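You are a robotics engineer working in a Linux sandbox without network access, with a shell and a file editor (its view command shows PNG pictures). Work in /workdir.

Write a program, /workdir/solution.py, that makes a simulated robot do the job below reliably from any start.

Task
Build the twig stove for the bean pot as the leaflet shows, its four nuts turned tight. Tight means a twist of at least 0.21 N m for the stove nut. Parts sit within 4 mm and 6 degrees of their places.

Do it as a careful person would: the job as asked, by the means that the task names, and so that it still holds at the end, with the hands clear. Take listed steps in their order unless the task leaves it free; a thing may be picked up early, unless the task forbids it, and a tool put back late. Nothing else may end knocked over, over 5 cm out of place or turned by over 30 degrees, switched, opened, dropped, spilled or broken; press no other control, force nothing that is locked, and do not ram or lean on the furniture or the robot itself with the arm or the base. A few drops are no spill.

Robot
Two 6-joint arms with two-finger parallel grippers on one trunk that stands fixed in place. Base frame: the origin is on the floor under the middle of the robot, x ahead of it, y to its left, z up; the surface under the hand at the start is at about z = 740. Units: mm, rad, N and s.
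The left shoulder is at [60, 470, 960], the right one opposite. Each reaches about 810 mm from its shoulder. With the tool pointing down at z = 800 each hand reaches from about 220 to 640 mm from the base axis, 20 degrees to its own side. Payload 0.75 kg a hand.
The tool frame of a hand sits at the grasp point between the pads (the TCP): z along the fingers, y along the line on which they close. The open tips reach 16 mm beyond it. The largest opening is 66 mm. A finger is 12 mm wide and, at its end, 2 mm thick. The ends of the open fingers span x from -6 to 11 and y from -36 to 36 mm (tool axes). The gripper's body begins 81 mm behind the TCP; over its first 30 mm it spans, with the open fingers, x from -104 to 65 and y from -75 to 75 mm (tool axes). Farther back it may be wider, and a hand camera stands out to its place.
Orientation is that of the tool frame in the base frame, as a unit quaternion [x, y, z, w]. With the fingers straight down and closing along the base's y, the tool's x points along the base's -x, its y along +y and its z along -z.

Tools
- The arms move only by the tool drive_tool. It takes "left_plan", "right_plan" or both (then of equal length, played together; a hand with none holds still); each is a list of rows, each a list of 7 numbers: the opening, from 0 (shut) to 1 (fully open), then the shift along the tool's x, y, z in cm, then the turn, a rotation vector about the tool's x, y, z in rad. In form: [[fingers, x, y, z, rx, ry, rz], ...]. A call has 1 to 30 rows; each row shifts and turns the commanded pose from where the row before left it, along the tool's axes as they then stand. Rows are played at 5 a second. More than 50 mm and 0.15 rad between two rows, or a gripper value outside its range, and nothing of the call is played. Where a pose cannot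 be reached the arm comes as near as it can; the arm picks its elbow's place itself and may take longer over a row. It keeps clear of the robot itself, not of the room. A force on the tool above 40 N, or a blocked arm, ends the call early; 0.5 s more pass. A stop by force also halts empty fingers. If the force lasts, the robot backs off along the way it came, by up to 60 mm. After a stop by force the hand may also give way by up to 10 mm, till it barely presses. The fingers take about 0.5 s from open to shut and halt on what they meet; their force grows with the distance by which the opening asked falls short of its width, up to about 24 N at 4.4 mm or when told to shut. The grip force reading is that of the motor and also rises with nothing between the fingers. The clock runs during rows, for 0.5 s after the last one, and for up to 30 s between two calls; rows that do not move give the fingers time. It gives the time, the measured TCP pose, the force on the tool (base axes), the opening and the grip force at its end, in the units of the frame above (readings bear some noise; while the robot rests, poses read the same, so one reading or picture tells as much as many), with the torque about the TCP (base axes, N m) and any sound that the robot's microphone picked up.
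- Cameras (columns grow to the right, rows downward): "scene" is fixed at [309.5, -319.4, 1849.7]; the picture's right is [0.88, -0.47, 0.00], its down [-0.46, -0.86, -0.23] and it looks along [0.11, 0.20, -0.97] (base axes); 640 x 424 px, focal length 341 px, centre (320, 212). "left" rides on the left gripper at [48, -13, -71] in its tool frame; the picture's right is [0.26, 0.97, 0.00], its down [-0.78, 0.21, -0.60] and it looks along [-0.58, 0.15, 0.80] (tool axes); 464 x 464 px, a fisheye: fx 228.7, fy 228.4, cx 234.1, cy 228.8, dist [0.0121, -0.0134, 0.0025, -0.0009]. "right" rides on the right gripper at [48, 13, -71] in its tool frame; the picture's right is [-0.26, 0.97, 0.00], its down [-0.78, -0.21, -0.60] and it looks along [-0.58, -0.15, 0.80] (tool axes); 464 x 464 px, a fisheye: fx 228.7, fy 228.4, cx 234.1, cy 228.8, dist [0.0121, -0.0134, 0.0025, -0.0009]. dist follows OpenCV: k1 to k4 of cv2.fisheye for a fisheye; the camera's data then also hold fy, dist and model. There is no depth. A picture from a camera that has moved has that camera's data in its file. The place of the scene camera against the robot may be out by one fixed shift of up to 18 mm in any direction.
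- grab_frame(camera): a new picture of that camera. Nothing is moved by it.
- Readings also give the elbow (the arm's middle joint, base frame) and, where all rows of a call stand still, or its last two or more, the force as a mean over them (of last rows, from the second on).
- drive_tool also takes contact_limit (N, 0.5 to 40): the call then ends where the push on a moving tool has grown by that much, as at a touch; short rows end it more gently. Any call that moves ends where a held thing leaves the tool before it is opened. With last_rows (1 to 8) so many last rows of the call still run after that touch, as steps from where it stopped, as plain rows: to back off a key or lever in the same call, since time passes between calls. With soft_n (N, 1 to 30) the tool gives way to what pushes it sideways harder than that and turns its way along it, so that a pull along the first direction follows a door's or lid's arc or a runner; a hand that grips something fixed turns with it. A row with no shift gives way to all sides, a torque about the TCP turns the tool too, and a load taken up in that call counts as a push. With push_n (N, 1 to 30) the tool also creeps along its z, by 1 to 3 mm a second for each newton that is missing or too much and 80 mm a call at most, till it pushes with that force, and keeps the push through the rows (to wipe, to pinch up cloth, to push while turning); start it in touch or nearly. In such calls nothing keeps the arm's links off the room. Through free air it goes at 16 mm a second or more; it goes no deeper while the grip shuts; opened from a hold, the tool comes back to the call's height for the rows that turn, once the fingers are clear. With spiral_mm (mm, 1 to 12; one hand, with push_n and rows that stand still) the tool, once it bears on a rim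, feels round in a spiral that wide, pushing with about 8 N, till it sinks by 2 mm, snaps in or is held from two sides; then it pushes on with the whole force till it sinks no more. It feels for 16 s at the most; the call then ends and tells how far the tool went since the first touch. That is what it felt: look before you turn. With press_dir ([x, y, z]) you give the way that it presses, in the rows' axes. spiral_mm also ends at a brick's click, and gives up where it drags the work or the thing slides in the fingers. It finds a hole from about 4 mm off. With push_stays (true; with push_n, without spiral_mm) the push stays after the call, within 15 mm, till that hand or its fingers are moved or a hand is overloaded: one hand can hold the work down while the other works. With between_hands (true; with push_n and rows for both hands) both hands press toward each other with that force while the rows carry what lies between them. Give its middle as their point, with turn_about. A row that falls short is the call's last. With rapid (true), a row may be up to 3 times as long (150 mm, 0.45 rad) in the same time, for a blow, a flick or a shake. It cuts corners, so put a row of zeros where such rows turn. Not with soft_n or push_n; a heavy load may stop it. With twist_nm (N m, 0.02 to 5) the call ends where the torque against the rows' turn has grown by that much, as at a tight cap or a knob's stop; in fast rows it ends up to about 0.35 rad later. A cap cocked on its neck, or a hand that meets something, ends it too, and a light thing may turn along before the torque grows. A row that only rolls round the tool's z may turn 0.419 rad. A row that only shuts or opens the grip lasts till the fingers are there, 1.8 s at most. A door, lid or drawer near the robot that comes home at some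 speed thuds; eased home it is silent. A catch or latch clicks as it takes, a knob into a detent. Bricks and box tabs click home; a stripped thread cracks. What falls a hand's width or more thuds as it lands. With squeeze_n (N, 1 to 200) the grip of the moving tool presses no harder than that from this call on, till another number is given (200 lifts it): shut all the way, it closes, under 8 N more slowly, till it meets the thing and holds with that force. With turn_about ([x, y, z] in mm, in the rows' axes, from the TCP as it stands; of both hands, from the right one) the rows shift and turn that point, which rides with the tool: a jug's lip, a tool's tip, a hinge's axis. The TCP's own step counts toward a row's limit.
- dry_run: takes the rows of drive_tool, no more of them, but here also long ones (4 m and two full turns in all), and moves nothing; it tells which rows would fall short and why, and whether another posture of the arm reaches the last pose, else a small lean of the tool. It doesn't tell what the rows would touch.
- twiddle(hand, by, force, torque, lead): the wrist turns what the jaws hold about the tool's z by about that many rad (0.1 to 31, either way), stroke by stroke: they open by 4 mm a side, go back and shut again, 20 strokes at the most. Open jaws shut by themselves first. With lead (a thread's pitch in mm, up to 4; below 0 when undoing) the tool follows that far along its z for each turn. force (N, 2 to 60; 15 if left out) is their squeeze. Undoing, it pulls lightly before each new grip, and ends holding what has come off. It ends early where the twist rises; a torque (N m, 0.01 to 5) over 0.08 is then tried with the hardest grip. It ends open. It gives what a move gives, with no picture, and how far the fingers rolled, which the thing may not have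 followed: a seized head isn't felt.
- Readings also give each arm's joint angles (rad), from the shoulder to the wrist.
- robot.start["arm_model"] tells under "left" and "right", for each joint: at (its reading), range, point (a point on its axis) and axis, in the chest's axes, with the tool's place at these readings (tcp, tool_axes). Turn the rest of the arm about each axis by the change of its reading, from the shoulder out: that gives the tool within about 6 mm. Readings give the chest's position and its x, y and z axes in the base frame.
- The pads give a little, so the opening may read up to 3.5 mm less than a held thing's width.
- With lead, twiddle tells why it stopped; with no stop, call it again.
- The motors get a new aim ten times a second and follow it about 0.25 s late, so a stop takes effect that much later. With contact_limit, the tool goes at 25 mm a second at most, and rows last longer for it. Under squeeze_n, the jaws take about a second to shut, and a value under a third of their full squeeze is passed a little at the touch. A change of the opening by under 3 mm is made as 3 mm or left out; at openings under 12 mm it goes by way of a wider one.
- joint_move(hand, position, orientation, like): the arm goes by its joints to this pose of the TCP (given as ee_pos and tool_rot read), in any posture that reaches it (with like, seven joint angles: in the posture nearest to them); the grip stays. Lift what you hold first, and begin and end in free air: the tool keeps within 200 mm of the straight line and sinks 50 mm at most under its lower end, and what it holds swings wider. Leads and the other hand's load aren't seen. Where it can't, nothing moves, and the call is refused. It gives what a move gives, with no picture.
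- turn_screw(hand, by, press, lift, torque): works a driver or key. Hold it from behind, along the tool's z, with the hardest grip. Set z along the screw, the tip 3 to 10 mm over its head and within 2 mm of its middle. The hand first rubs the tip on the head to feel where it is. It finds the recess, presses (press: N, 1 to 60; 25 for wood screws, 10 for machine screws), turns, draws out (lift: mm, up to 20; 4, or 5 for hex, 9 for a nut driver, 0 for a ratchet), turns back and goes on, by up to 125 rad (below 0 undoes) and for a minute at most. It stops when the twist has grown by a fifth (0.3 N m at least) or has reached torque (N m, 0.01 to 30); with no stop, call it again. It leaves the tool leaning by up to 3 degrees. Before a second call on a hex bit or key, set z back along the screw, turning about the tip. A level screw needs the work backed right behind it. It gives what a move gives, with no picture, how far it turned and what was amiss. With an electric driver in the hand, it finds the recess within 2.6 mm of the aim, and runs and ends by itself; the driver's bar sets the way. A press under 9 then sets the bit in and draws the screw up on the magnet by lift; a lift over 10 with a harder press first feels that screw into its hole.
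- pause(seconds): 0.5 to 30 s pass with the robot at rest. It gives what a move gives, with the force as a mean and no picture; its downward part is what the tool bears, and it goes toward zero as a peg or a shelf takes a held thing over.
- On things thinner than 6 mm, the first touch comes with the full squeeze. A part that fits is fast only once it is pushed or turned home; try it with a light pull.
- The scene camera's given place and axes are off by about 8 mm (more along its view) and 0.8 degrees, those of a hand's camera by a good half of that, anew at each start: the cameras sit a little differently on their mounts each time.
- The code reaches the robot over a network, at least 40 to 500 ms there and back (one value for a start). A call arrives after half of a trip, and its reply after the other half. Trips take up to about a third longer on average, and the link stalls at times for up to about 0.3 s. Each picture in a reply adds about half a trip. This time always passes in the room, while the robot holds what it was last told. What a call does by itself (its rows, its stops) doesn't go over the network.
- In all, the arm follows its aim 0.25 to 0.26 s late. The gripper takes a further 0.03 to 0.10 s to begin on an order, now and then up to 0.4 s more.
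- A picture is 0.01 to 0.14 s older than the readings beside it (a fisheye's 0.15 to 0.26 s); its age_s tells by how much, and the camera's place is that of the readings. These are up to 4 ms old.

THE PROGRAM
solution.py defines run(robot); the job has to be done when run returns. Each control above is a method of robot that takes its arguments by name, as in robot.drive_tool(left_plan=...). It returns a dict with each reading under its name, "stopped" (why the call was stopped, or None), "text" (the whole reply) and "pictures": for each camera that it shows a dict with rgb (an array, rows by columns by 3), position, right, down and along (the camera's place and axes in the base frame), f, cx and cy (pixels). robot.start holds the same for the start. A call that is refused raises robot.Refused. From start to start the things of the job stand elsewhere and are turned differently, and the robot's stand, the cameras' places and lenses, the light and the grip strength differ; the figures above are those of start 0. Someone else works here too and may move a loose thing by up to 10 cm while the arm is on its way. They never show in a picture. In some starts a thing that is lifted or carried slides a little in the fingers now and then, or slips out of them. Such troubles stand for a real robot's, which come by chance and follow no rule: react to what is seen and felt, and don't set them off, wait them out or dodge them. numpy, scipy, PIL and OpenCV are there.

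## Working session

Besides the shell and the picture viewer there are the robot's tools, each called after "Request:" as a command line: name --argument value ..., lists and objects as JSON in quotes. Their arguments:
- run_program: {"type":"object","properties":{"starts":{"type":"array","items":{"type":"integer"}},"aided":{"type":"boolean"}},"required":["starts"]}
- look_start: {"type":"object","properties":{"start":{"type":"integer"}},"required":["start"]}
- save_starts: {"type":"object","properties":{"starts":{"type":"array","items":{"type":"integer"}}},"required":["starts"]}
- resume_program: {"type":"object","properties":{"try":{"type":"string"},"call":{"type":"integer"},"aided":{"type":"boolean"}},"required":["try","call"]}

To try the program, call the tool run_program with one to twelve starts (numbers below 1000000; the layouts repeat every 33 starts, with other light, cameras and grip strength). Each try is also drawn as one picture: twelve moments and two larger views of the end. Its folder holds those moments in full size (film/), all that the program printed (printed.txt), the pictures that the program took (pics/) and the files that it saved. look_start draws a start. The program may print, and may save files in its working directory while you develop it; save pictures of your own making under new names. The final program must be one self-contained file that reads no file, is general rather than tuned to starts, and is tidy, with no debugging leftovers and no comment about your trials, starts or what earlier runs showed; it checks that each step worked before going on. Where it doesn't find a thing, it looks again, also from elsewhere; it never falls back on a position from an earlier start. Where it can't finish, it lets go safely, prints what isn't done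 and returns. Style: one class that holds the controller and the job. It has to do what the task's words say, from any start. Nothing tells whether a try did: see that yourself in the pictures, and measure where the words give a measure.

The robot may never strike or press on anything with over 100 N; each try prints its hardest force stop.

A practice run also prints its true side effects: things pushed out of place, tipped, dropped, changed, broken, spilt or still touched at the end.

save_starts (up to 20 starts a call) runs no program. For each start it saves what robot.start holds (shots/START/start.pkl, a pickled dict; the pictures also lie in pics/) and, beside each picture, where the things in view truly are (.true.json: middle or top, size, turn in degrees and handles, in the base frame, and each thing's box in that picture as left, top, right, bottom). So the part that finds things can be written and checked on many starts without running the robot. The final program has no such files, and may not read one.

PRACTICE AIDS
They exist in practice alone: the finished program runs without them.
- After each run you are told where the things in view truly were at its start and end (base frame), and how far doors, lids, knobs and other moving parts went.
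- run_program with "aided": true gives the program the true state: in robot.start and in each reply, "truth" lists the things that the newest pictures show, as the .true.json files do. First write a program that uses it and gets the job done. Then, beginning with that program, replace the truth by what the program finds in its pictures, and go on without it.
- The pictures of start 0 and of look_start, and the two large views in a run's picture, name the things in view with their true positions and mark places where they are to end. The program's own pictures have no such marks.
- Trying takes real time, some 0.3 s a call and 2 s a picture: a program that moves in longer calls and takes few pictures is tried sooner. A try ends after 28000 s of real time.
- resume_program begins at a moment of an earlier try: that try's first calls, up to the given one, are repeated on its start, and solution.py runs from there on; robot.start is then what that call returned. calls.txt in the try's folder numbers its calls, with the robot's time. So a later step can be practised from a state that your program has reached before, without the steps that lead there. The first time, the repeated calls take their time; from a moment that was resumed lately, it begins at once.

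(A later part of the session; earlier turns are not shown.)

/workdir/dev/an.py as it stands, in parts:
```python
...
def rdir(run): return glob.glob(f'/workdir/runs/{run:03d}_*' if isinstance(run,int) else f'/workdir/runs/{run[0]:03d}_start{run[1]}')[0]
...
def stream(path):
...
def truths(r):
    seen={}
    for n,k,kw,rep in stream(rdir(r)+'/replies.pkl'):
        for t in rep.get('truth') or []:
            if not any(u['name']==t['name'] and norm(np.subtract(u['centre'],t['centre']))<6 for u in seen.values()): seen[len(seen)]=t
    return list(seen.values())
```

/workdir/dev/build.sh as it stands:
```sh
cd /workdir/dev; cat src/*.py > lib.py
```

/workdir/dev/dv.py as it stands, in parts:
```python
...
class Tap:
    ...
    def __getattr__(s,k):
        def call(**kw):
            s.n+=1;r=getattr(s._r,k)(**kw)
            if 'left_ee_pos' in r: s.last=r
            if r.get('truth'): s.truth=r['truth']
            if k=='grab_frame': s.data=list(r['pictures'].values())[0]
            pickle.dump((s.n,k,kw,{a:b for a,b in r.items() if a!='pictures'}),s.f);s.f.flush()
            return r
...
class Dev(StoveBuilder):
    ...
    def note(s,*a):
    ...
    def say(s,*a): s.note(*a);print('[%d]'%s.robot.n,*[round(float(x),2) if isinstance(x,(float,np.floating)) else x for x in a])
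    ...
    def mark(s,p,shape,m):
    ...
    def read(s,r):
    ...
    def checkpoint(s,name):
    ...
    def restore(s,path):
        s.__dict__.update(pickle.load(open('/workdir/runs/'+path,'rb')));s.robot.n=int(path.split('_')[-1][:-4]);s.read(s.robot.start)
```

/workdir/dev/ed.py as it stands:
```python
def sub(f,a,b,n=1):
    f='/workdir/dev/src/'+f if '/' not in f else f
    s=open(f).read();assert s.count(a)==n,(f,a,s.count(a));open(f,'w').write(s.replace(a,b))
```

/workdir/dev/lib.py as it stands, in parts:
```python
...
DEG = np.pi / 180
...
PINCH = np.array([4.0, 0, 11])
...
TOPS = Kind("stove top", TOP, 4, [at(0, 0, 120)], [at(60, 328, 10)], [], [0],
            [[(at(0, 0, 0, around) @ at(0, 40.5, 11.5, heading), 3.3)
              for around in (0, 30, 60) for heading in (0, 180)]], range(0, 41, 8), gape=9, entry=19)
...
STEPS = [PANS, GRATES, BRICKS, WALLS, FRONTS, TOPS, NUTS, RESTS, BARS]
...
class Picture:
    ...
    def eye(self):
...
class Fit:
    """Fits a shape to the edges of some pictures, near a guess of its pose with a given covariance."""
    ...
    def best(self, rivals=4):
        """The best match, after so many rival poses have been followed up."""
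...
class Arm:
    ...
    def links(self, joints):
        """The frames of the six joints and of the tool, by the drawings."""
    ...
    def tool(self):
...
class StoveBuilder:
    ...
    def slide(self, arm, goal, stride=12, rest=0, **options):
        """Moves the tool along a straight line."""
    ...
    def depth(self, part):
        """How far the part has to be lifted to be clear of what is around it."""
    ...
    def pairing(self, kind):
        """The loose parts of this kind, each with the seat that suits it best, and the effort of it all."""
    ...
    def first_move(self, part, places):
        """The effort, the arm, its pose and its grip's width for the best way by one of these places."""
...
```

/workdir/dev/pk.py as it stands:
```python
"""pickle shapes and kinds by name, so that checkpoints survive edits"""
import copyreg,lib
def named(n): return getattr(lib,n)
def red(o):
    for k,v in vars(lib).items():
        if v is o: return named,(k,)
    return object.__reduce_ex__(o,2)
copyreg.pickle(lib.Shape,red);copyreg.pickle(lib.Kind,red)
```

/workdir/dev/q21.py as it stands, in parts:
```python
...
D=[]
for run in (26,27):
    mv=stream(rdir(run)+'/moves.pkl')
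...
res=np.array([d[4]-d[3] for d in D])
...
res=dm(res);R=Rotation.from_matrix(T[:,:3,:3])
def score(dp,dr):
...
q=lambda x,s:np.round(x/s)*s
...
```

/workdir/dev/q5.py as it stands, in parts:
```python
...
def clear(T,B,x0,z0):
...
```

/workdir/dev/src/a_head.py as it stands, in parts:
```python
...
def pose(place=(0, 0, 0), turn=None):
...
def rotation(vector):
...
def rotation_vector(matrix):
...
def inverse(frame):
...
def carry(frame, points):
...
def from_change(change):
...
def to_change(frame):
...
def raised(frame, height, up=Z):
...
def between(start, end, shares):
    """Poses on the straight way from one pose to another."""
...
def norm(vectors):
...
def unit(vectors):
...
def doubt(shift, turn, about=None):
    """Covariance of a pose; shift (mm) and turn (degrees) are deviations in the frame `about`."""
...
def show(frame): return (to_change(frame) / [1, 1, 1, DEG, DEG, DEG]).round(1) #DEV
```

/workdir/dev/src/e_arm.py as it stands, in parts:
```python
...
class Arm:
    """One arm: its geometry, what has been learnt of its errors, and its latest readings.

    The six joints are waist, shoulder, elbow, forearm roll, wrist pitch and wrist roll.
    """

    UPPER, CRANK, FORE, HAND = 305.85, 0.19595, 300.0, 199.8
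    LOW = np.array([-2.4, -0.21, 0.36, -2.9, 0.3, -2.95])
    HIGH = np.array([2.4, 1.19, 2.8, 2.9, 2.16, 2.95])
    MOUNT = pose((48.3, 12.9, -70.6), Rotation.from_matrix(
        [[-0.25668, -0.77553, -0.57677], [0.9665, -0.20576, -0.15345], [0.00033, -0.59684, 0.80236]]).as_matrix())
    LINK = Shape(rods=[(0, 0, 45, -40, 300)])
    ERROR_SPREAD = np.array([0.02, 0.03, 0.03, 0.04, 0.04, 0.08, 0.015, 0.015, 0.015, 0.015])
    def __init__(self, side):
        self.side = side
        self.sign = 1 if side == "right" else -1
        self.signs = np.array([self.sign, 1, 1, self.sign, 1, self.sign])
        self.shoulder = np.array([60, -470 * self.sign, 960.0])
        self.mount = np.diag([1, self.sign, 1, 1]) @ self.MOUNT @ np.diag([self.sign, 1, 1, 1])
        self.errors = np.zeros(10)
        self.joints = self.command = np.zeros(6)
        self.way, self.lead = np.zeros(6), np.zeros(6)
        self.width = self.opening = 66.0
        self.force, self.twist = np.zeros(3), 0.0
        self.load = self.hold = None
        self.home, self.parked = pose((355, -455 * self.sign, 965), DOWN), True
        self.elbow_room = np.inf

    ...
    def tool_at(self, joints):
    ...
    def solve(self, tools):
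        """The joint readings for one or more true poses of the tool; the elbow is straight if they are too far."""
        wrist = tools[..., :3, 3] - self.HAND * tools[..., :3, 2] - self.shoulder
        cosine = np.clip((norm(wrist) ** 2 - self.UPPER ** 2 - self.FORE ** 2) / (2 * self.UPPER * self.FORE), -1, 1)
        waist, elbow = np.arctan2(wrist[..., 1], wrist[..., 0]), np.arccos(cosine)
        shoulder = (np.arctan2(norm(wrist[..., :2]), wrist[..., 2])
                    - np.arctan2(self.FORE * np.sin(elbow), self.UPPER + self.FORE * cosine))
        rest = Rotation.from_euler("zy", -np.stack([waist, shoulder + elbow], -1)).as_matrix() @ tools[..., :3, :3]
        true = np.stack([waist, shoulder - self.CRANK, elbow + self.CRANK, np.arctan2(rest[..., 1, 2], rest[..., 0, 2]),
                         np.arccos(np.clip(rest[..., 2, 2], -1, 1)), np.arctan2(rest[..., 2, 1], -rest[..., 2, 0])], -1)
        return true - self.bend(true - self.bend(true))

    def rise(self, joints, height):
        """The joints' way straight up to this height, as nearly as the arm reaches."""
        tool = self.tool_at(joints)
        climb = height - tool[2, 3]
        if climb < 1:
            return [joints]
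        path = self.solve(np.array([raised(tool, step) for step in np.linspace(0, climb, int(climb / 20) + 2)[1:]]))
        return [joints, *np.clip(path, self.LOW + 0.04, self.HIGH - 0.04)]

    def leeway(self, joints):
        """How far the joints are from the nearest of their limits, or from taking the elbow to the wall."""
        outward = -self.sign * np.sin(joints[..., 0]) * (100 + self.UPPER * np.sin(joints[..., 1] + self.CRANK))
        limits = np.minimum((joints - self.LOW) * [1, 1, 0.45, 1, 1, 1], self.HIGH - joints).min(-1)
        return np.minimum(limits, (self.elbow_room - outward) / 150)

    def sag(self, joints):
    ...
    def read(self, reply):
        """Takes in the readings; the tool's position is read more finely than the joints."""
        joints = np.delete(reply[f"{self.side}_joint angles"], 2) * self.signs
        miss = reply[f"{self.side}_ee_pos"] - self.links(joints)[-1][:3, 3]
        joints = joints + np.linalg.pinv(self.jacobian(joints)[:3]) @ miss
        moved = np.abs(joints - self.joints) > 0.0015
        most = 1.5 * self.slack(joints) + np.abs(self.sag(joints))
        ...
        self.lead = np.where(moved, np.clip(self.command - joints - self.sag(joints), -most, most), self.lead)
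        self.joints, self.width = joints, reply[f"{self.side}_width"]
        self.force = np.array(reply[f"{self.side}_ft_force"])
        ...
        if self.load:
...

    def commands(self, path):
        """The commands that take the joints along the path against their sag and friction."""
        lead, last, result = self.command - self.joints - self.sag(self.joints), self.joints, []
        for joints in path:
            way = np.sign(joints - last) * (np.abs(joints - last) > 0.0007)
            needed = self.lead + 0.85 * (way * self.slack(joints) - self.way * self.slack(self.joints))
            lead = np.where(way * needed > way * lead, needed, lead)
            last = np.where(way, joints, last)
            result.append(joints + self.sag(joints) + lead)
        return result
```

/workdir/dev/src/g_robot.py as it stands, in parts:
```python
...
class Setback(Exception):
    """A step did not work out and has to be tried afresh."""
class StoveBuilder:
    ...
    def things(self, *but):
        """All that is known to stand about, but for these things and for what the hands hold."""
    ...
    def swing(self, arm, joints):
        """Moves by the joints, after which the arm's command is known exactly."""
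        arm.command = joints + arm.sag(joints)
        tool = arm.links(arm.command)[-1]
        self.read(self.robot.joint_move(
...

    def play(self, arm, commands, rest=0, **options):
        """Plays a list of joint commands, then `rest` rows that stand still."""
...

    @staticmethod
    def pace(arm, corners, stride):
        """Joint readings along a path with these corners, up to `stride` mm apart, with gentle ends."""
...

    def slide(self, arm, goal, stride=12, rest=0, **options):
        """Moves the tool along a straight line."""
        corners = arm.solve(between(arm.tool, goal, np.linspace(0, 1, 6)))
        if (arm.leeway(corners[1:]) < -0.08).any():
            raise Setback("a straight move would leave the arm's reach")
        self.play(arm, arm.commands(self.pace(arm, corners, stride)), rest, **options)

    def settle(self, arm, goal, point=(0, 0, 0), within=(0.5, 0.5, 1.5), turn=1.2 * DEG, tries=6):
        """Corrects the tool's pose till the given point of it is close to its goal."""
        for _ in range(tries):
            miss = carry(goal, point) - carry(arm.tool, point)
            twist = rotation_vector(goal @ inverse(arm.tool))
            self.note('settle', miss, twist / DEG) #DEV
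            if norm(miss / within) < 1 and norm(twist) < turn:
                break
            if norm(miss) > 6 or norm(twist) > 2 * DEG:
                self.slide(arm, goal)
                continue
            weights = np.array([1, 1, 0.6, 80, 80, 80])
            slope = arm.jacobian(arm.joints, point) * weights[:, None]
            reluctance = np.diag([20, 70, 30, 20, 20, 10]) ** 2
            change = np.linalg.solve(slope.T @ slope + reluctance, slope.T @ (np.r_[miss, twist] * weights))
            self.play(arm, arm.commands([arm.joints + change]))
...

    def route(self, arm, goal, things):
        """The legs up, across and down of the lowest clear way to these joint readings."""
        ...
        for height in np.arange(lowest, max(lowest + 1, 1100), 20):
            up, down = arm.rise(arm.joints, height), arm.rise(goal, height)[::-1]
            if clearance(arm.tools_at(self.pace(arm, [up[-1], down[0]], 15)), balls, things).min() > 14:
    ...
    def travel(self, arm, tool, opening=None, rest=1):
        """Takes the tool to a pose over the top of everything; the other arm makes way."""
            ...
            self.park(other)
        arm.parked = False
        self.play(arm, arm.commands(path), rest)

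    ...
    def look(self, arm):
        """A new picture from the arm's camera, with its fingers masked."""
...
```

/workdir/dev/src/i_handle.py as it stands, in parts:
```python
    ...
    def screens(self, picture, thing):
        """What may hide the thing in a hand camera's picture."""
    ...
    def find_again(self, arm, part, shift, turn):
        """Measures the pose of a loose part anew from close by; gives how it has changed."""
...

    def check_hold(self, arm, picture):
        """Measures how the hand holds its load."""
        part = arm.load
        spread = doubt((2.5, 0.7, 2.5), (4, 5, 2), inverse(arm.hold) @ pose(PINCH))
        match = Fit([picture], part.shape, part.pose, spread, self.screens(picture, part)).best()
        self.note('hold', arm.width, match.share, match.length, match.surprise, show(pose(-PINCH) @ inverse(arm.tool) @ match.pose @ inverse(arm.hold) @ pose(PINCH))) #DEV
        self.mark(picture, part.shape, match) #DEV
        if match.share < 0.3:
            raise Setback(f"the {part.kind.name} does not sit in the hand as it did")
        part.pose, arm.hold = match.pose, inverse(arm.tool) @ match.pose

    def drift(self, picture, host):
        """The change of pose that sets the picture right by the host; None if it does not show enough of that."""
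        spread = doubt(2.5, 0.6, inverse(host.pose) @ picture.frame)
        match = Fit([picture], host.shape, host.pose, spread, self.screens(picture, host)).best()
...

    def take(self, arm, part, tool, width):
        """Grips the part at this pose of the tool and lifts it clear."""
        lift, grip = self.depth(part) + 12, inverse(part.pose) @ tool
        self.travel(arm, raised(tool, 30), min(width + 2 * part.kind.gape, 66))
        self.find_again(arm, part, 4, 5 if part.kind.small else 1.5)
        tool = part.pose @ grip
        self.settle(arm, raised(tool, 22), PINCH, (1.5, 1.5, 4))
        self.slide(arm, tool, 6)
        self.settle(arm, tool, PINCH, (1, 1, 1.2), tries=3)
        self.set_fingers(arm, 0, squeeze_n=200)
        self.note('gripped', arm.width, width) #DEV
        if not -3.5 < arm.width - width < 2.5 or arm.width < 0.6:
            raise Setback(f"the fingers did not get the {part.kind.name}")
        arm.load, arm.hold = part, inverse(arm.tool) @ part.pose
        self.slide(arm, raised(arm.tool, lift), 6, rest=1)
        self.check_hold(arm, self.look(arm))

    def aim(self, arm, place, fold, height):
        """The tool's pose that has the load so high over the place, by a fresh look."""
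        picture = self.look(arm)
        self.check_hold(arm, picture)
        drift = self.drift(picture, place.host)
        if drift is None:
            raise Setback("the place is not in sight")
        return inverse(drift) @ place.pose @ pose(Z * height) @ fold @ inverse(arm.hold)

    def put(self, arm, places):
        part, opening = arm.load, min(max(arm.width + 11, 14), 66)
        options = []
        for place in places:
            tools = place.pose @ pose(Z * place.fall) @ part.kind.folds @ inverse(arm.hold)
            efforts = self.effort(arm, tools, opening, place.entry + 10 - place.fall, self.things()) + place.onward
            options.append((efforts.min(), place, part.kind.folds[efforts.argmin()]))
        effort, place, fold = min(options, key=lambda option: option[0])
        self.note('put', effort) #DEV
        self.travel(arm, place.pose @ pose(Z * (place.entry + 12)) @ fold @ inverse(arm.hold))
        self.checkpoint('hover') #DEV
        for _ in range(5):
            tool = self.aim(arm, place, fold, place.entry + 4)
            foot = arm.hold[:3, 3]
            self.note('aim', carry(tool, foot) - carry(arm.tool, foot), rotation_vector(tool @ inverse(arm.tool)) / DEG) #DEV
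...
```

```bash
cd /workdir/dev; cat > /tmp/a.py <<'E'
from q21 import *
side=np.array([d[0] for d in D]);C=np.array([d[3] for d in D]);Q=np.array([d[4] for d in D])
for s in (0,1):
  for j in (5,4):
    m=(side==s)&(js==j);P=np.arange(3,30,.02)/1000
    for name,c in (('cmd',C[m,j]),):
        a=np.abs((res[m,j]*np.exp(2j*np.pi*c/P[:,None])).sum(1))/np.abs(res[m,j]).sum()
        i=[k for k in np.argsort(-a) if 0<k<len(a)-1 and a[k]>=a[k-1] and a[k]>=a[k+1]][:5];print(s,j,m.sum(),[(round(P[k]*1000,2),round(a[k],2)) for k in i])
for s in (0,1):
    m=(side==s)&(js==5);print(s,'cmd',(C[m,5]*1000).round().astype(int).tolist());print('  q',(Q[m,5]*1000).round().astype(int).tolist())
E
python - < /tmp/a.py | sed 's/np.float64//g'
```

```text
0 5 48 [((6.82), (0.51)), ((6.52), (0.49)), ((5.88), (0.42)), ((6.68), (0.42)), ((6.38), (0.39))]
0 4 30 [((22.6), (0.55)), ((17.8), (0.52)), ((26.38), (0.45)), ((19.32), (0.45)), ((7.0), (0.44))]
1 5 48 [((10.96), (0.44)), ((7.04), (0.41)), ((12.0), (0.4)), ((6.84), (0.4)), ((5.24), (0.39))]
1 4 30 [((7.68), (0.52)), ((7.28), (0.49)), ((12.7), (0.49)), ((14.02), (0.48)), ((8.12), (0.47))]
0 cmd [-1129, -1128, -1127, -1126, -1125, -1124, -1123, -1122, -1121, -1120, -1119, -1118, -1117, -1116, -1115, -1114, -1113, -1112, -1111, -1110, -1109, -1108, -1073, -1053, -1033, -1013, -993, -973, -953, -933, -913, -893, -873, -853, -834, -830, -826, -822, -818, -814, -810, -806, -802, -798, -794, -790, -786, -782]
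  q [-1129, -1129, -1129, -1129, -1129, -1122, -1122, -1122, -1122, -1122, -1122, -1115, -1115, -1115, -1115, -1115, -1115, -1110, -1110, -1110, -1110, -1110, -1082, -1056, -1037, -1019, -997, -979, -956, -935, -915, -899, -881, -859, -838, -829, -829, -822, -819, -819, -812, -812, -805, -798, -798, -792, -791, -782]
1 cmd [65, 66, 67, 68, 69, 70, 71, 72, 73, 74, 75, 76, 77, 78, 79, 80, 81, 82, 83, 84, 85, 86, 84, 104, 124, 144, 164, 184, 204, 224, 244, 264, 284, 304, 323, 327, 331, 335, 339, 343, 347, 351, 355, 359, 363, 367, 371, 375]
  q [63, 63, 63, 63, 63, 63, 63, 63, 70, 70, 70, 70, 73, 73, 75, 75, 75, 75, 75, 75, 87, 87, 77, 96, 117, 141, 155, 187, 199, 216, 239, 264, 281, 302, 314, 325, 328, 328, 337, 339, 344, 344, 347, 353, 360, 365, 365, 370]
```

```bash
cd /workdir; cat > solution.py <<'E'
import sys
sys.path.insert(0,'/workdir/dev')
from dv import *
def run(robot):
    b=Dev(robot);b.restore('024_start36/ck_51.pkl');a=b.left
    b.slide(a,pose((-10,10,25))@a.tool,rest=3)
    R=a.links(a.command)[-1][:3,:3];F=rotation(Z*a.joints[0]);p0=a.tool[:3,3]
    def go(*steps):
        b.read(b.robot.drive_tool(left_plan=[[0.,*(R.T@F@np.array(s,float)/10).tolist(),0,0,0] for s in steps]))
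        return np.r_[F.T@(a.tool[:3,3]-p0),a.joints[1:3]*1000]
    def rep(t,o):
        b.note(t)
        for k in range(5): b.note('  ','rtzse'[k],' '.join('%.1f'%x for x in np.array(o)[:,k]))
    dn=[(0,0,-4)]*4
    rep('same',[go((0,0,8),(0,0,8),*dn) for i in range(8)])
    rep('radial',[go((.4,0,8),(0,0,8),*dn) for i in range(12)])
    rep('tang',[go((0,.4,8),(0,0,8),*dn) for i in range(14)])
    rep('small r',[go((-.4,0,0)) for i in range(16)])
    rep('small t',[go((0,-.4,0)) for i in range(20)])
    rep('small z',[go((0,0,-1)) for i in range(14)])
E
```

```text
(no output)
```

Request:
resume_program --try "024_start36" --call 51

```text
start 36: the program ran to its end; ended at 222 s after 85 calls; force stops 0; side effects: stove ash pan is still touched; picture: runs/028_start36/film.png
truly, at the start (base frame, mm): stove base middle [419.0, -58.0, 821.0], turned -90.0 degrees; ash pan middle [477.0, 107.0, 763.0], turned -90.0 degrees; fire grate middle [352.0, 107.0, 766.0], turned -90.0 degrees; fire brick middle [462.0, -188.0, 795.0], turned 0.0 degrees; fire brick middle [462.0, -236.0, 795.0], turned 0.0 degrees; fire brick middle [462.0, -284.0, 795.0], turned 0.0 degrees; stove wall middle [457.0, -451.0, 801.0], turned 0.0 degrees; stove wall middle [457.0, -411.0, 801.0], turned 0.0 degrees; stove wall middle [457.0, -371.0, 801.0], turned 0.0 degrees; stove front middle [457.0, -331.0, 801.0], turned 0.0 degrees; stove top middle [442.0, 270.0, 771.0], turned -90.0 degrees; pot rest middle [355.0, -171.0, 774.0], turned 176.0 degrees; pot rest middle [338.0, -506.0, 749.0], turned -170.0 degrees; pot rest middle [215.0, -172.0, 762.0], turned 117.0 degrees; pot rest middle [215.0, -409.0, 762.0], turned 107.0 degrees; twig bar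 middle [360.0, -240.0, 770.0], turned -109.0 degrees
truly, at the end (base frame, mm): stove base middle [419.0, -58.0, 821.0], turned -90.0 degrees; ash pan middle [423.0, -49.0, 831.0], turned -90.0 degrees; fire grate middle [352.0, 107.0, 766.0], turned -90.0 degrees; fire brick middle [462.0, -188.0, 795.0], turned 0.0 degrees; fire brick middle [462.0, -236.0, 795.0], turned 0.0 degrees; fire brick middle [462.0, -284.0, 795.0], turned 0.0 degrees; stove wall middle [457.0, -451.0, 801.0], turned 0.0 degrees; stove wall middle [457.0, -411.0, 801.0], turned 0.0 degrees; stove wall middle [457.0, -371.0, 801.0], turned 0.0 degrees; stove front middle [457.0, -331.0, 801.0], turned 0.0 degrees; stove top middle [442.0, 270.0, 771.0], turned -90.0 degrees; pot rest middle [355.0, -171.0, 774.0], turned 176.0 degrees; pot rest middle [338.0, -506.0, 749.0], turned -170.0 degrees; pot rest middle [215.0, -172.0, 762.0], turned 117.0 degrees; pot rest middle [215.0, -409.0, 762.0], turned 107.0 degrees; twig bar middle [360.0, -240.0, 770.0], turned -109.0 degrees
```

```bash
cd /workdir; cut -d']' -f2- runs/028*/log.txt | tr -s ' '
```

```text
 same
 r 1.4 0.7 1.0 2.5 1.0 -0.8 0.4 2.2
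 t -0.1 -0.7 -0.9 -1.2 -1.0 -1.2 -1.3 -1.0
 z 7.9 7.1 8.1 11.6 8.3 6.6 8.7 12.6
 s 918.4 916.6 916.2 915.9 914.9 911.4 911.0 911.2
 e 834.3 840.2 837.7 827.1 839.7 851.6 846.2 833.5
 radial
 r 0.6 0.7 0.7 1.4 1.7 4.5 4.1 5.8 6.2 4.3 5.4 6.9
 t -1.6 -1.4 -2.6 -2.9 -2.9 -2.8 -3.8 -3.7 -4.0 -3.9 -4.2 -5.3
 z 10.4 9.7 10.8 12.0 12.5 18.8 17.6 21.0 21.8 17.8 19.3 23.1
 s 909.3 909.3 908.0 908.3 908.2 908.1 907.8 908.8 909.8 909.9 909.8 912.9
 e 843.7 846.1 845.0 840.7 839.4 819.4 823.8 811.1 806.2 818.8 814.5 796.1
 tang
 r 6.4 5.1 5.3 5.6 6.7 5.5 5.6 5.6 3.9 6.3 5.8 4.5 4.1 4.3
 t -5.3 -5.6 -5.6 -5.4 -4.6 -4.3 -4.1 -4.1 -2.9 -2.8 -2.7 -2.7 -1.8 -0.7
 z 20.8 17.4 18.1 18.1 19.9 18.0 18.4 17.2 15.3 19.3 18.5 14.6 14.8 16.5
 s 913.5 913.6 914.1 914.0 914.1 913.7 914.6 914.4 913.7 914.7 913.7 914.2 914.1 914.2
 e 802.3 813.2 810.0 810.2 804.3 811.2 808.1 812.7 819.6 805.3 809.6 821.3 820.7 814.9
 small r
 r 4.4 3.0 2.9 2.5 2.3 1.2 1.2 1.1 1.1 -0.8 -0.8 -1.8 -2.1 -2.1 -2.1 -2.1
 t -0.7 -0.7 -0.7 -0.7 -0.7 -0.8 -0.8 -0.9 -0.8 -0.7 -0.7 -0.8 -0.7 -0.8 -0.8 -0.8
 z 16.0 13.2 13.0 11.7 11.7 10.2 10.2 10.2 10.1 6.3 6.4 4.1 3.8 3.9 4.0 4.2
 s 913.3 913.7 913.6 912.9 912.7 912.5 912.5 911.6 911.6 911.8 911.4 911.5 910.9 910.4 910.2 909.4
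 e 818.3 826.5 827.2 832.8 833.1 838.0 838.0 839.9 840.1 852.1 852.5 859.7 862.0 862.5 862.5 863.5
 small t
 r -3.8 -3.8 -3.8 -4.0 -4.6 -4.5 -4.5 -4.5 -4.4 -4.1 -4.1 -4.0 -3.9 -3.8 -3.7 -3.7 -3.4 -3.5 -3.4 -3.3
 t -1.0 -1.0 -1.4 -1.2 -3.0 -3.5 -3.6 -3.5 -3.6 -4.1 -4.4 -4.5 -5.1 -5.8 -6.1 -6.0 -7.9 -8.0 -8.1 -8.2
 z 1.1 1.3 1.5 1.7 0.8 1.1 1.3 1.8 2.1 2.3 2.5 2.7 2.8 3.7 3.9 4.1 4.4 4.6 4.9 5.2
 s 908.7 907.9 907.5 906.9 906.3 905.6 905.2 904.1 903.8 903.9 903.5 903.0 902.9 902.1 901.8 901.5 900.9 901.0 900.5 900.2
 e 874.9 876.0 876.0 876.5 880.4 880.8 880.7 881.3 881.1 880.6 880.7 880.9 880.9 879.4 879.4 879.2 879.4 878.7 878.5 878.1
 small z
 r -3.1 -3.1 -2.6 -2.6 -3.1 -3.0 -2.3 -2.4 -2.3 -2.2 -2.3 -2.1 -1.8 -1.8
 t -9.0 -9.0 -9.0 -9.0 -9.0 -8.9 -9.0 -8.8 -8.7 -8.9 -9.0 -9.0 -9.0 -8.9
 z 5.4 5.7 5.9 5.9 3.9 4.0 3.9 3.1 3.0 2.7 2.6 2.6 2.5 1.5
 s 900.1 899.5 899.3 899.3 898.6 898.0 898.6 898.4 898.7 898.2 897.9 898.1 897.9 897.9
 e 877.9 877.9 878.2 878.2 886.4 887.1 886.8 890.2 890.0 892.0 893.0 892.7 893.6 897.2
```

```bash
cd /workdir; cat > solution.py <<'E'
import sys
sys.path.insert(0,'/workdir/dev')
from dv import *
def run(robot):
    b=Dev(robot);b.restore('024_start36/ck_51.pkl');a=b.left
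    def jm(c):
        a.command=c;tool=a.links(c)[-1]
        b.read(b.robot.joint_move(hand=a.side, position=tool[:3, 3].tolist(), orientation=Rotation.from_matrix(tool[:3, :3]).as_quat().tolist(),like=np.insert(c*a.signs,2,0).tolist()))
    for lift in (0,25,100):
      if lift: b.slide(a,pose((-10,10,lift))@a.tool,rest=3)
      try:
        for j,pre,d,n in ((5,15,2,10),(2,-25,-2,12),(4,15,2,10),(0,6,1,6)):
          jm(a.command+np.eye(6)[j]*pre/1000);q0=a.joints.copy();o=[]
          for i in range(n): jm(a.command+np.eye(6)[j]*d/1000);o.append((a.joints-q0)*1000)
          o=np.array(o);b.note(lift,j,d)
          for k in range(6):
            if k==j or np.abs(o[:,k]).max()>1.5: b.note('  ',k,' '.join('%.1f'%x for x in o[:,k]))
        break
      except robot.Refused as e: b.note(lift,e)
E
```

```text
(no output)
```

Request:
resume_program --try "024_start36" --call 51

```text
start 36: the program ran to its end; ended at 149 s after 42 calls; force stops 0; side effects: stove ash pan is still touched; picture: runs/029_start36/film.png
truly, at the start (base frame, mm): stove base middle [419.0, -58.0, 821.0], turned -90.0 degrees; ash pan middle [477.0, 107.0, 763.0], turned -90.0 degrees; fire grate middle [352.0, 107.0, 766.0], turned -90.0 degrees; fire brick middle [462.0, -188.0, 795.0], turned 0.0 degrees; fire brick middle [462.0, -236.0, 795.0], turned 0.0 degrees; fire brick middle [462.0, -284.0, 795.0], turned 0.0 degrees; stove wall middle [457.0, -451.0, 801.0], turned 0.0 degrees; stove wall middle [457.0, -411.0, 801.0], turned 0.0 degrees; stove wall middle [457.0, -371.0, 801.0], turned 0.0 degrees; stove front middle [457.0, -331.0, 801.0], turned 0.0 degrees; stove top middle [442.0, 270.0, 771.0], turned -90.0 degrees; pot rest middle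 [355.0, -171.0, 774.0], turned 176.0 degrees; pot rest middle [338.0, -506.0, 749.0], turned -170.0 degrees; pot rest middle [215.0, -172.0, 762.0], turned 117.0 degrees; pot rest middle [215.0, -409.0, 762.0], turned 107.0 degrees; twig bar middle [360.0, -240.0, 770.0], turned -109.0 degrees
truly, at the end (base frame, mm): stove base middle [419.0, -58.0, 821.0], turned -90.0 degrees; ash pan middle [446.0, -56.0, 814.0], turned -91.0 degrees; fire grate middle [352.0, 107.0, 766.0], turned -90.0 degrees; fire brick middle [462.0, -188.0, 795.0], turned 0.0 degrees; fire brick middle [462.0, -236.0, 795.0], turned 0.0 degrees; fire brick middle [462.0, -284.0, 795.0], turned 0.0 degrees; stove wall middle [457.0, -451.0, 801.0], turned 0.0 degrees; stove wall middle [457.0, -411.0, 801.0], turned 0.0 degrees; stove wall middle [457.0, -371.0, 801.0], turned 0.0 degrees; stove front middle [457.0, -331.0, 801.0], turned 0.0 degrees; stove top middle [442.0, 270.0, 771.0], turned -90.0 degrees; pot rest middle [355.0, -171.0, 774.0], turned 176.0 degrees; pot rest middle [338.0, -506.0, 749.0], turned -170.0 degrees; pot rest middle [215.0, -172.0, 762.0], turned 117.0 degrees; pot rest middle [215.0, -409.0, 762.0], turned 107.0 degrees; twig bar middle [360.0, -240.0, 770.0], turned -109.0 degrees
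```

```bash
cd /workdir; cat runs/029*/log.txt | tr -s ' ' | cut -c1-250 | awk '!(/TEXT/ && n++>2)'
```

```text
[62 122] 0 5 2
[62 122] 1 0.3 0.6 1.1 1.1 1.5 2.0 1.3 1.6 1.9 1.9
[62 122] 2 -0.0 0.1 -0.6 -0.5 -0.5 4.5 9.4 9.6 9.5 9.7
[62 122] 3 -0.0 -0.1 0.0 -0.9 -0.9 -1.0 -1.0 -1.0 -1.6 -1.6
[62 122] 4 -0.2 -0.2 -0.2 -0.0 -0.3 -5.5 -9.3 -9.3 -9.5 -9.4
[62 122] 5 9.0 9.0 9.0 9.0 9.0 20.0 20.0 20.0 20.0 20.0
[75 134] 0 2 -2
[75 134] 1 1.3 1.2 1.3 0.7 0.8 0.8 2.1 2.1 2.4 3.0 3.2 2.9
[75 134] 2 -2.2 2.7 2.5 0.1 -0.4 -0.4 -9.2 -12.1 -12.3 -19.2 -19.9 -19.1
[75 134] 4 1.0 -8.1 -8.4 -4.7 -5.4 -5.4 -3.9 -5.8 -6.1 -1.4 -1.1 -4.2
[86 143] 0 4 2
[86 143] 1 0.1 0.3 0.3 1.6 0.1 0.3 0.6 0.7 0.5 0.2
[86 143] 2 0.3 10.2 10.3 -1.7 8.2 8.2 8.6 8.3 8.3 9.2
[86 143] 4 0.3 -1.1 -1.0 15.4 6.0 5.9 15.2 14.8 14.9 14.1
[86 143] 5 0.0 0.0 0.0 1.0 0.0 0.0 0.0 0.0 0.0 -2.0
[93 149] 0 0 1
[93 149] 0 0.3 0.7 1.0 3.0 4.0 4.6
[93 149] 2 -1.0 -3.6 -2.5 3.2 3.5 3.6
[93 149] 4 0.7 2.1 1.2 -5.7 -5.5 -5.4
[93 149] 5 0.0 1.0 1.0 -2.0 -2.0 -2.0
```

```bash
cd /workdir/dev; sed -i 's/for run in (26,27):/for run in (25,26,27,29):/' q21.py; cat > /tmp/a.py <<'E'
from q21 import *
o=[]
for bi,B in enumerate(Rotation.create_group('O')):
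  for ai in range(8):
    Aa=Rotation.from_rotvec(Z*ai*np.pi/4);S=Aa*R*B
    for k,f in {'rotvec':lambda s:Rotation.from_rotvec(q(S.as_rotvec(),s)),'quat':lambda s:Rotation.from_quat(q(S.as_quat(),s)),'xyz':lambda s:Rotation.from_euler('xyz',q(S.as_euler('xyz'),s))}.items():
        for s in steps: o.append((round(float(score(np.zeros((len(D),3)),(Aa.inv()*f(s)*B.inv()*R.inv()).as_rotvec())),2),k,round(s,4),bi,ai))
print(sorted(o)[::-1][:5])
for n,k,kw,r in stream(rdir(29)+'/replies.pkl')[:11]: print(np.subtract(r['left_ee_pos'],kw['position']),r['left_tool_rot'],r['left_joint angles'],r['left_elbow'],r['time'])
E
python - < /tmp/a.py 2>&1 | grep -v -i gimbal | sed 's/np.float64//g'
```

```text
[(0.18, 'quat', 0.01, 23, 4), (0.18, 'quat', 0.01, 23, 0), (0.18, 'quat', 0.01, 22, 4), (0.18, 'quat', 0.01, 22, 0), (0.18, 'quat', 0.01, 15, 4)]
[-2.54  2.62 -9.28] [-0.022, 0.985, 0.012, 0.171] [1.0, 1.038, 0.0, 0.7, -0.319, 1.255, 1.121] [216.0, 227.0, 1060.9] 113.8
[-2.54  2.62 -9.48] [-0.018, 0.985, 0.012, 0.17] [1.0, 1.038, 0.0, 0.7, -0.319, 1.255, 1.112] [216.0, 227.0, 1060.9] 114.7
[-2.64  2.62 -9.68] [-0.018, 0.985, 0.012, 0.17] [1.0, 1.038, 0.0, 0.7, -0.319, 1.255, 1.112] [216.0, 227.0, 1060.9] 115.5
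[-2.64  2.52 -9.78] [-0.018, 0.985, 0.013, 0.17] [1.0, 1.04, 0.0, 0.7, -0.319, 1.255, 1.112] [216.0, 227.0, 1060.9] 116.3
[-2.64  2.62 -9.88] [-0.018, 0.985, 0.013, 0.17] [1.0, 1.04, 0.0, 0.7, -0.318, 1.255, 1.112] [216.0, 227.0, 1060.9] 117.2
[ -2.64   2.62 -10.08] [-0.018, 0.985, 0.013, 0.17] [1.0, 1.04, 0.0, 0.7, -0.318, 1.255, 1.112] [216.1, 227.0, 1059.9] 118.0
[ -3.04   2.62 -11.88] [-0.012, 0.985, 0.013, 0.169] [1.0, 1.04, 0.0, 0.705, -0.318, 1.25, 1.101] [216.2, 227.0, 1061.0] 118.9
[ -3.34   2.82 -12.98] [-0.012, 0.985, 0.014, 0.169] [1.0, 1.04, 0.0, 0.71, -0.318, 1.246, 1.101] [216.2, 227.0, 1061.0] 119.8
[ -3.34   2.92 -13.18] [-0.012, 0.985, 0.014, 0.169] [1.0, 1.04, 0.0, 0.71, -0.318, 1.246, 1.101] [216.2, 227.0, 1061.0] 120.6
[ -3.34   2.92 -13.38] [-0.012, 0.985, 0.014, 0.169] [0.998, 1.04, 0.0, 0.71, -0.318, 1.246, 1.101] [216.0, 227.0, 1059.8] 121.5
[ -3.34   3.02 -13.48] [-0.012, 0.985, 0.014, 0.169] [0.998, 1.04, 0.0, 0.71, -0.318, 1.246, 1.101] [216.0, 227.0, 1059.8] 122.3
```

```bash
cd /workdir/dev; cat > /tmp/e.py <<'E'
from ed import sub
def cut(f,a,b,new):
    f='/workdir/dev/src/'+f;s=open(f).read();i=s.index(a);j=s.index(b,i) if b else len(s);open(f,'w').write(s[:i]+new+s[j:])
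open('ed.py','a').write('''def cut(f,a,b,new):
    f='/workdir/dev/src/'+f;s=open(f).read();assert s.count(a)==1,a;i=s.index(a);j=s.index(b,i) if b else len(s);open(f,'w').write(s[:i]+new+s[j:])
''')
sub('e_arm.py','''        self.joints = self.command = np.zeros(6)
        self.way, self.lead = np.zeros(6), np.zeros(6)
''','''        self.joints = self.target = self.lead = self.command = np.zeros(6)
        self.trim = np.zeros(3)
''')
sub('e_arm.py','''    The six joints are waist, shoulder, elbow, forearm roll, wrist pitch and wrist roll.
''','''    The six joints are waist, shoulder, elbow, forearm roll, wrist pitch and wrist roll. To get them
    to their `target`, their `command` allows for sag and runs ahead by a `lead` against friction.
    `trim` shifts the tool's goals by as much as it still misses them.
''')
sub('e_arm.py','self.load = self.hold = None','self.load = self.grip = self.hold = None')
cut('e_arm.py','    def rise(self','    def leeway','''    def wrist(self, tools):
        return tools[..., :3, 3] - self.HAND * tools[..., :3, 2] - self.shoulder

    def rise(self, joints, height):
        """The joints' way straight up to this height; it bends inward rather than straighten the elbow."""
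        tool = self.tool_at(joints)
        climb = height - tool[2, 3]
        if climb < 1:
            return [joints]
        tools = np.array([raised(tool, step) for step in np.linspace(0, climb, int(climb / 20) + 2)[1:]])
        wrists, reach = self.wrist(tools), max(592, norm(self.wrist(tool)))
        excess = norm(wrists[:, :2]) - np.sqrt(reach ** 2 - wrists[:, 2] ** 2)
        tools[:, :2, 3] -= unit(wrists[:, :2]) * np.maximum(excess, 0)[:, None]
        return [joints, *np.clip(self.solve(tools), self.LOW + 0.04, self.HIGH - 0.04)]

''')
sub('e_arm.py','        wrist = tools[..., :3, 3] - self.HAND * tools[..., :3, 2] - self.shoulder\n','        wrist = self.wrist(tools)\n')
cut('e_arm.py','        moved = np.abs(joints - self.joints) > 0.0015','        self.joints, self.width =','')
cut('e_arm.py','    def commands(self, path):',None,'''    def commands(self, path):
        """Moves the target along the path, and gives the commands that make the joints follow it."""
        result = []
        for joints in path:
            slack = self.slack(joints)
            self.target, self.lead = joints, np.clip(self.lead + 4 * (joints - self.target), -slack, slack)
            result.append(np.clip(joints + self.sag(joints) + self.lead, self.LOW, self.HIGH))
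        return result


''')
sub('g_robot.py','''        arm.command = joints + arm.sag(joints)
''','''        arm.command, = arm.commands([joints])
''')
cut('g_robot.py','    def play(self','    @staticmethod\n    def pace','''    def play(self, arm, path, rest=0, **options):
        """Takes the joints along a path, one point of it a row, and adds `rest` rows that stand still."""
        path = list(path) + [path[-1]] * rest
        for first in range(0, len(path), 30):
            commands = [arm.command] + arm.commands(path[first:first + 30])
            tools = [arm.links(command)[-1] for command in commands]
            rows = [[float(arm.opening / 66), *(to_change(inverse(before) @ after) / [10, 10, 10, 1, 1, 1]).tolist()]
                    for before, after in zip(tools, tools[1:])]
            reply = self.robot.drive_tool(**{f"{arm.side}_plan": rows}, **options)
            arm.command = commands[-1]
            self.read(reply)
            if reply["stopped"] or "out of reach" in reply["text"]:
                arm.command = arm.target = arm.joints
                raise Setback(reply["stopped"] or "a pose was out of reach")

''')
cut('g_robot.py','    def slide(self','    def route(self','''    def slide(self, arm, goal, stride=12, rest=0, **options):
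        """Moves the tool along a straight line."""
        corners = arm.solve(between(arm.tool_at(arm.target), pose(arm.trim) @ goal, np.linspace(0, 1, 6)))
        if (arm.leeway(corners[1:]) < -0.08).any():
            raise Setback("a straight move would leave the arm's reach")
        self.play(arm, self.pace(arm, corners, stride), rest, **options)

    def settle(self, arm, goal, point, within, stride=6, tries=4):
        """Slides to the goal, and trims the way till the given point of the tool is within so much of its place."""
        for count in range(tries):
            self.slide(arm, goal, stride)
            miss = carry(goal, point) - carry(arm.tool, point)
            self.note('settle', miss) #DEV
            if norm(miss / within) < 1:
                break
            arm.trim = np.clip(arm.trim + 0.6 * miss, -9, 9)

    def set_fingers(self, arm, opening, **options):
        arm.opening = opening
        self.play(arm, [arm.target], **options)

''')
sub('g_robot.py','arm.rise(arm.joints, height)','arm.rise(arm.target, height)')
sub('g_robot.py','''        arm.parked = False
        self.play(arm, arm.commands(path), rest)''','''        arm.parked, arm.trim = False, np.zeros(3)
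        self.play(arm, path, rest)''')
cut('i_handle.py','    def check_hold','    def drift','''    def check_hold(self, arm, picture):
        """Measures how the hand holds its load, which may slide and turn between the pads."""
        part, pinch = arm.load, arm.grip @ pose(PINCH)
        slip = to_change(pose(-PINCH) @ arm.hold @ pinch) * [1, 0, 1, part.kind is TOPS, 1, 0]
        guess = arm.tool @ pose(PINCH) @ from_change(slip) @ inverse(pinch)
        spread = doubt((2.5, 0.4, 2.5), (4 if part.kind is TOPS else 0.8, 5, 0.6), pinch)
        match = Fit([picture], part.shape, guess, spread, self.screens(picture, part)).best()
        self.note('hold', arm.width, match.share, int(match.length), match.surprise, show(pose(-PINCH) @ inverse(arm.tool) @ match.pose @ pinch)) #DEV
        self.mark(picture, part.shape, match) #DEV
        if match.share < 0.3:
            raise Setback(f"the {part.kind.name} does not sit in the hand as it did")
        part.pose, arm.hold = match.pose, inverse(arm.tool) @ match.pose

''')
cut('i_handle.py','    def take(',None,'''    def take(self, arm, part, tool, width):
        """Grips the part at this pose of the tool and lifts it clear."""
        lift, grip = self.depth(part) + 12, inverse(part.pose) @ tool
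        self.travel(arm, raised(tool, 28), min(width + 2 * part.kind.gape, 66))
        self.find_again(arm, part, 4, 5 if part.kind.small else 1.5)
        self.settle(arm, part.pose @ grip, PINCH, (1.5, 1.5, 2))
        self.set_fingers(arm, 0, squeeze_n=200)
        self.note('gripped', arm.width, width) #DEV
        if not -3.5 < arm.width - width < 2.5 or arm.width < 0.6:
            raise Setback(f"the fingers did not get the {part.kind.name}")
        arm.load, arm.grip, arm.hold = part, grip, inverse(arm.tool) @ part.pose
        self.slide(arm, raised(arm.tool, lift), 6, rest=1)
        self.check_hold(arm, self.look(arm))

    def aim(self, arm, place, fold):
        """The tool's pose that has the load in its place, by a fresh look."""
        picture = self.look(arm)
        self.check_hold(arm, picture)
        drift = self.drift(picture, place.host)
        if drift is None:
            raise Setback("the place is not in sight")
        return inverse(drift) @ place.pose @ fold @ inverse(arm.hold)

    def lower(self, arm, tool, up, start, end):
        """Lowers the load from one height over the tool's pose to another, unless it meets something.

        Gives the height that it has come to.
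        """
        foot = arm.hold[:3, 3]
        for wanted in np.arange(start - 3, end - 9, -3):
            self.slide(arm, raised(tool, wanted, up))
            miss = carry(tool, foot) - carry(arm.tool, foot)
            height = -miss @ up
            self.note('lower', wanted, miss, arm.force) #DEV
            if height < end + 1.5 or height > wanted + 7:
                break
            arm.trim = np.clip(arm.trim + 0.5 * (miss + height * up), -9, 9)
        return height

    def put(self, arm, places):
        part, opening = arm.load, min(max(arm.width + 11, 14), 66)
        options = []
        for place in places:
            tools = place.pose @ pose(Z * place.fall) @ part.kind.folds @ inverse(arm.hold)
            efforts = self.effort(arm, tools, opening, place.entry + 10 - place.fall, self.things()) + place.onward
            options.append((efforts.min(), place, part.kind.folds[efforts.argmin()]))
        effort, place, fold = min(options, key=lambda option: option[0])
        up = place.pose[:3, 2]
        self.note('put', effort) #DEV
        self.travel(arm, place.pose @ pose(Z * (place.entry + 14)) @ fold @ inverse(arm.hold))
        self.checkpoint('hover') #DEV
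        self.note('joints', arm.joints) #DEV
        tool = self.aim(arm, place, fold)
        for attempt in range(6):
            self.settle(arm, raised(tool, place.entry + 8, up), arm.hold[:3, 3], (1.2, 1.2, 4))
            tool = self.aim(arm, place, fold)
            self.lower(arm, tool, up, place.entry + 8, max(place.entry - 9, place.fall))
            tool = self.aim(arm, place, fold)
            miss = carry(tool, arm.hold[:3, 3]) - part.pose[:3, 3]
            self.say('in', attempt, miss, rotation_vector(tool @ inverse(arm.tool)) / DEG) #DEV
            if -miss @ up < place.entry - 4:
                break
        else:
            raise Setback("no")
        if -miss @ up > place.fall + 6:
            self.slide(arm, raised(tool, place.fall + 3, up), 5)
            self.lower(arm, tool, up, place.fall + 3, place.fall)
        arm.load = None
        self.set_fingers(arm, opening)
        part.pose = place.pose @ fold
        self.slide(arm, raised(arm.tool, 35), 8, rest=1)
        picture = self.look(arm)
        picture.frame = self.drift(picture, place.host) @ picture.frame
        match = Fit([picture], part.shape, part.pose, doubt(3, 3), self.screens(picture, part)).best()
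        self.mark(picture, part.shape, match) #DEV
        self.say('seated', part.kind.name, match.share, show(inverse(part.pose) @ match.pose)) #DEV
        part.pose, part.seat = match.pose, place

''')
sub('./dv.py',"s.read(s.robot.start)","s.read(s.robot.start)\n        for a in s.arms:\n            if not hasattr(a,'target'): a.target=a.joints;a.trim=np.zeros(3);a.lead=np.zeros(6)")
sub('./dv.py','a.way','a.lead')
E
python - < /tmp/e.py; sh build.sh; cat > ../solution.py <<'E'
import sys
sys.path.insert(0,'/workdir/dev')
from dv import *
def run(robot):
    b=Dev(robot);b.restore('024_start36/ck_63.pkl')
    for k in STEPS[1:5]:
        b.step=k
        for p,s in b.pairing(k)[0]:
            c,a,t,w=b.first_move(p,[s]);b.say(k.name,c,a.side)
            b.take(a,p,t,w);b.put(a,[s]);b.checkpoint('put '+k.name)
E
```

```text
(no output)
```

Request:
resume_program --try "024_start36" --call 63 --aided true

```text
start 36: the program ran to its end; ended at 483 s after 240 calls; force stops 0; side effects: none; picture: runs/030_start36/film.png
truly, at the start (base frame, mm): stove base middle [419.0, -58.0, 821.0], turned -90.0 degrees; ash pan middle [477.0, 107.0, 763.0], turned -90.0 degrees; fire grate middle [352.0, 107.0, 766.0], turned -90.0 degrees; fire brick middle [462.0, -188.0, 795.0], turned 0.0 degrees; fire brick middle [462.0, -236.0, 795.0], turned 0.0 degrees; fire brick middle [462.0, -284.0, 795.0], turned 0.0 degrees; stove wall middle [457.0, -451.0, 801.0], turned 0.0 degrees; stove wall middle [457.0, -411.0, 801.0], turned 0.0 degrees; stove wall middle [457.0, -371.0, 801.0], turned 0.0 degrees; stove front middle [457.0, -331.0, 801.0], turned 0.0 degrees; stove top middle [442.0, 270.0, 771.0], turned -90.0 degrees; pot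 rest middle [355.0, -171.0, 774.0], turned 176.0 degrees; pot rest middle [338.0, -506.0, 749.0], turned -170.0 degrees; pot rest middle [215.0, -172.0, 762.0], turned 117.0 degrees; pot rest middle [215.0, -409.0, 762.0], turned 107.0 degrees; twig bar middle [360.0, -240.0, 770.0], turned -109.0 degrees
truly, at the end (base frame, mm): stove base middle [419.0, -58.0, 821.0], turned -90.0 degrees; ash pan middle [442.0, -59.0, 783.0], turned -90.0 degrees; fire grate middle [442.0, -58.0, 801.0], turned -90.0 degrees; fire brick middle [501.0, -59.0, 815.0], turned 90.0 degrees; fire brick middle [443.0, 1.0, 815.0], turned 180.0 degrees; fire brick middle [442.0, -117.0, 815.0], turned 0.0 degrees; stove wall middle [442.0, 17.0, 821.0], turned -180.0 degrees; stove wall middle [517.0, -57.0, 821.0], turned -90.0 degrees; stove wall middle [442.0, -133.0, 821.0], turned -180.0 degrees; stove front middle [367.0, -58.0, 821.0], turned -90.0 degrees; stove top middle [442.0, 270.0, 771.0], turned -90.0 degrees; pot rest middle [355.0, -171.0, 774.0], turned 176.0 degrees; pot rest middle [338.0, -506.0, 749.0], turned -170.0 degrees; pot rest middle [215.0, -172.0, 762.0], turned 117.0 degrees; twig bar middle [360.0, -240.0, 770.0], turned -109.0 degrees; stove nut middle [295.0, 396.0, 747.0], turned 34.0 degrees
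[63] fire grate 1.96 left
[82] in 0 [ 0.45  0.47 -0.83] [ 0.17 -0.24 -0.04]
[85] seated fire grate 0.78 [-0.6 -0.3  0.6 -0.1  0.2  0. ]
[85] fire brick 1.65 right
[107] in 0 [ 0.22 -0.92 -1.79] [-0.25 -0.09 -0.09]
[110] seated fire brick 0.83 [ 0.7  0.7 -1.   0.5 -0.6 -0.2]
[110] fire brick 0.26 right
[135] in 0 [0.42 0.53 0.84] [ 0.47 -0.34  0.1 ]
[138] seated fire brick 0.89 [ 0.1  0.4 -1.3  0.1 -0.7 -0.1]
[138] fire brick 0.0 right
[159] in 0 [-0.38 -0.47 -0.28] [-0.06  0.28 -0.34]
[162] seated fire brick 0.9 [ 0.2 -0.1 -0.5 -0.3  0.1 -0.2]
[162] stove wall 2.36 right
[184] in 0 [ -2.02   1.71 -98.59] [-0.05 -1.06  0.06]
[196] in 1 [ -1.41  -2.51 -98.91] [-2.64 -0.27  0.23]
[205] in 2 [ -1.03   2.7  -91.85] [ 0.61 -0.35  0.22]
[211] seated stove wall 0.9 [ -0.  -16.   -3.4  -7.4  -0.3  -0.1]
[211] stove wall 2.43 right
[230] in 0 [   1.31   -0.61 -101.86] [ 0.9  -2.   -0.43]
[243] in 1 [ -0.41   0.47 -91.26] [ 0.52  0.82 -0.05]
[249] seated stove wall 0.92 [  0.3 -12.    3.6  -7.1   1.6   0.3]
[249] stove wall 1.41 right
[271] in 0 [  0.58   0.6  -91.94] [ 0.17 -0.28  0.01]
[276] seated stove wall 0.89 [-0.9 -8.7  6.7 -5.4  0.7 -0. ]
[276] stove front 0.02 right
[298] in 0 [  0.15  -2.68 -90.05] [-1.65 -0.17 -0.21]
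[303] seated stove front 0.74 [-1.5 -0.3  2.8 -0.   1.3 -0.1]
```

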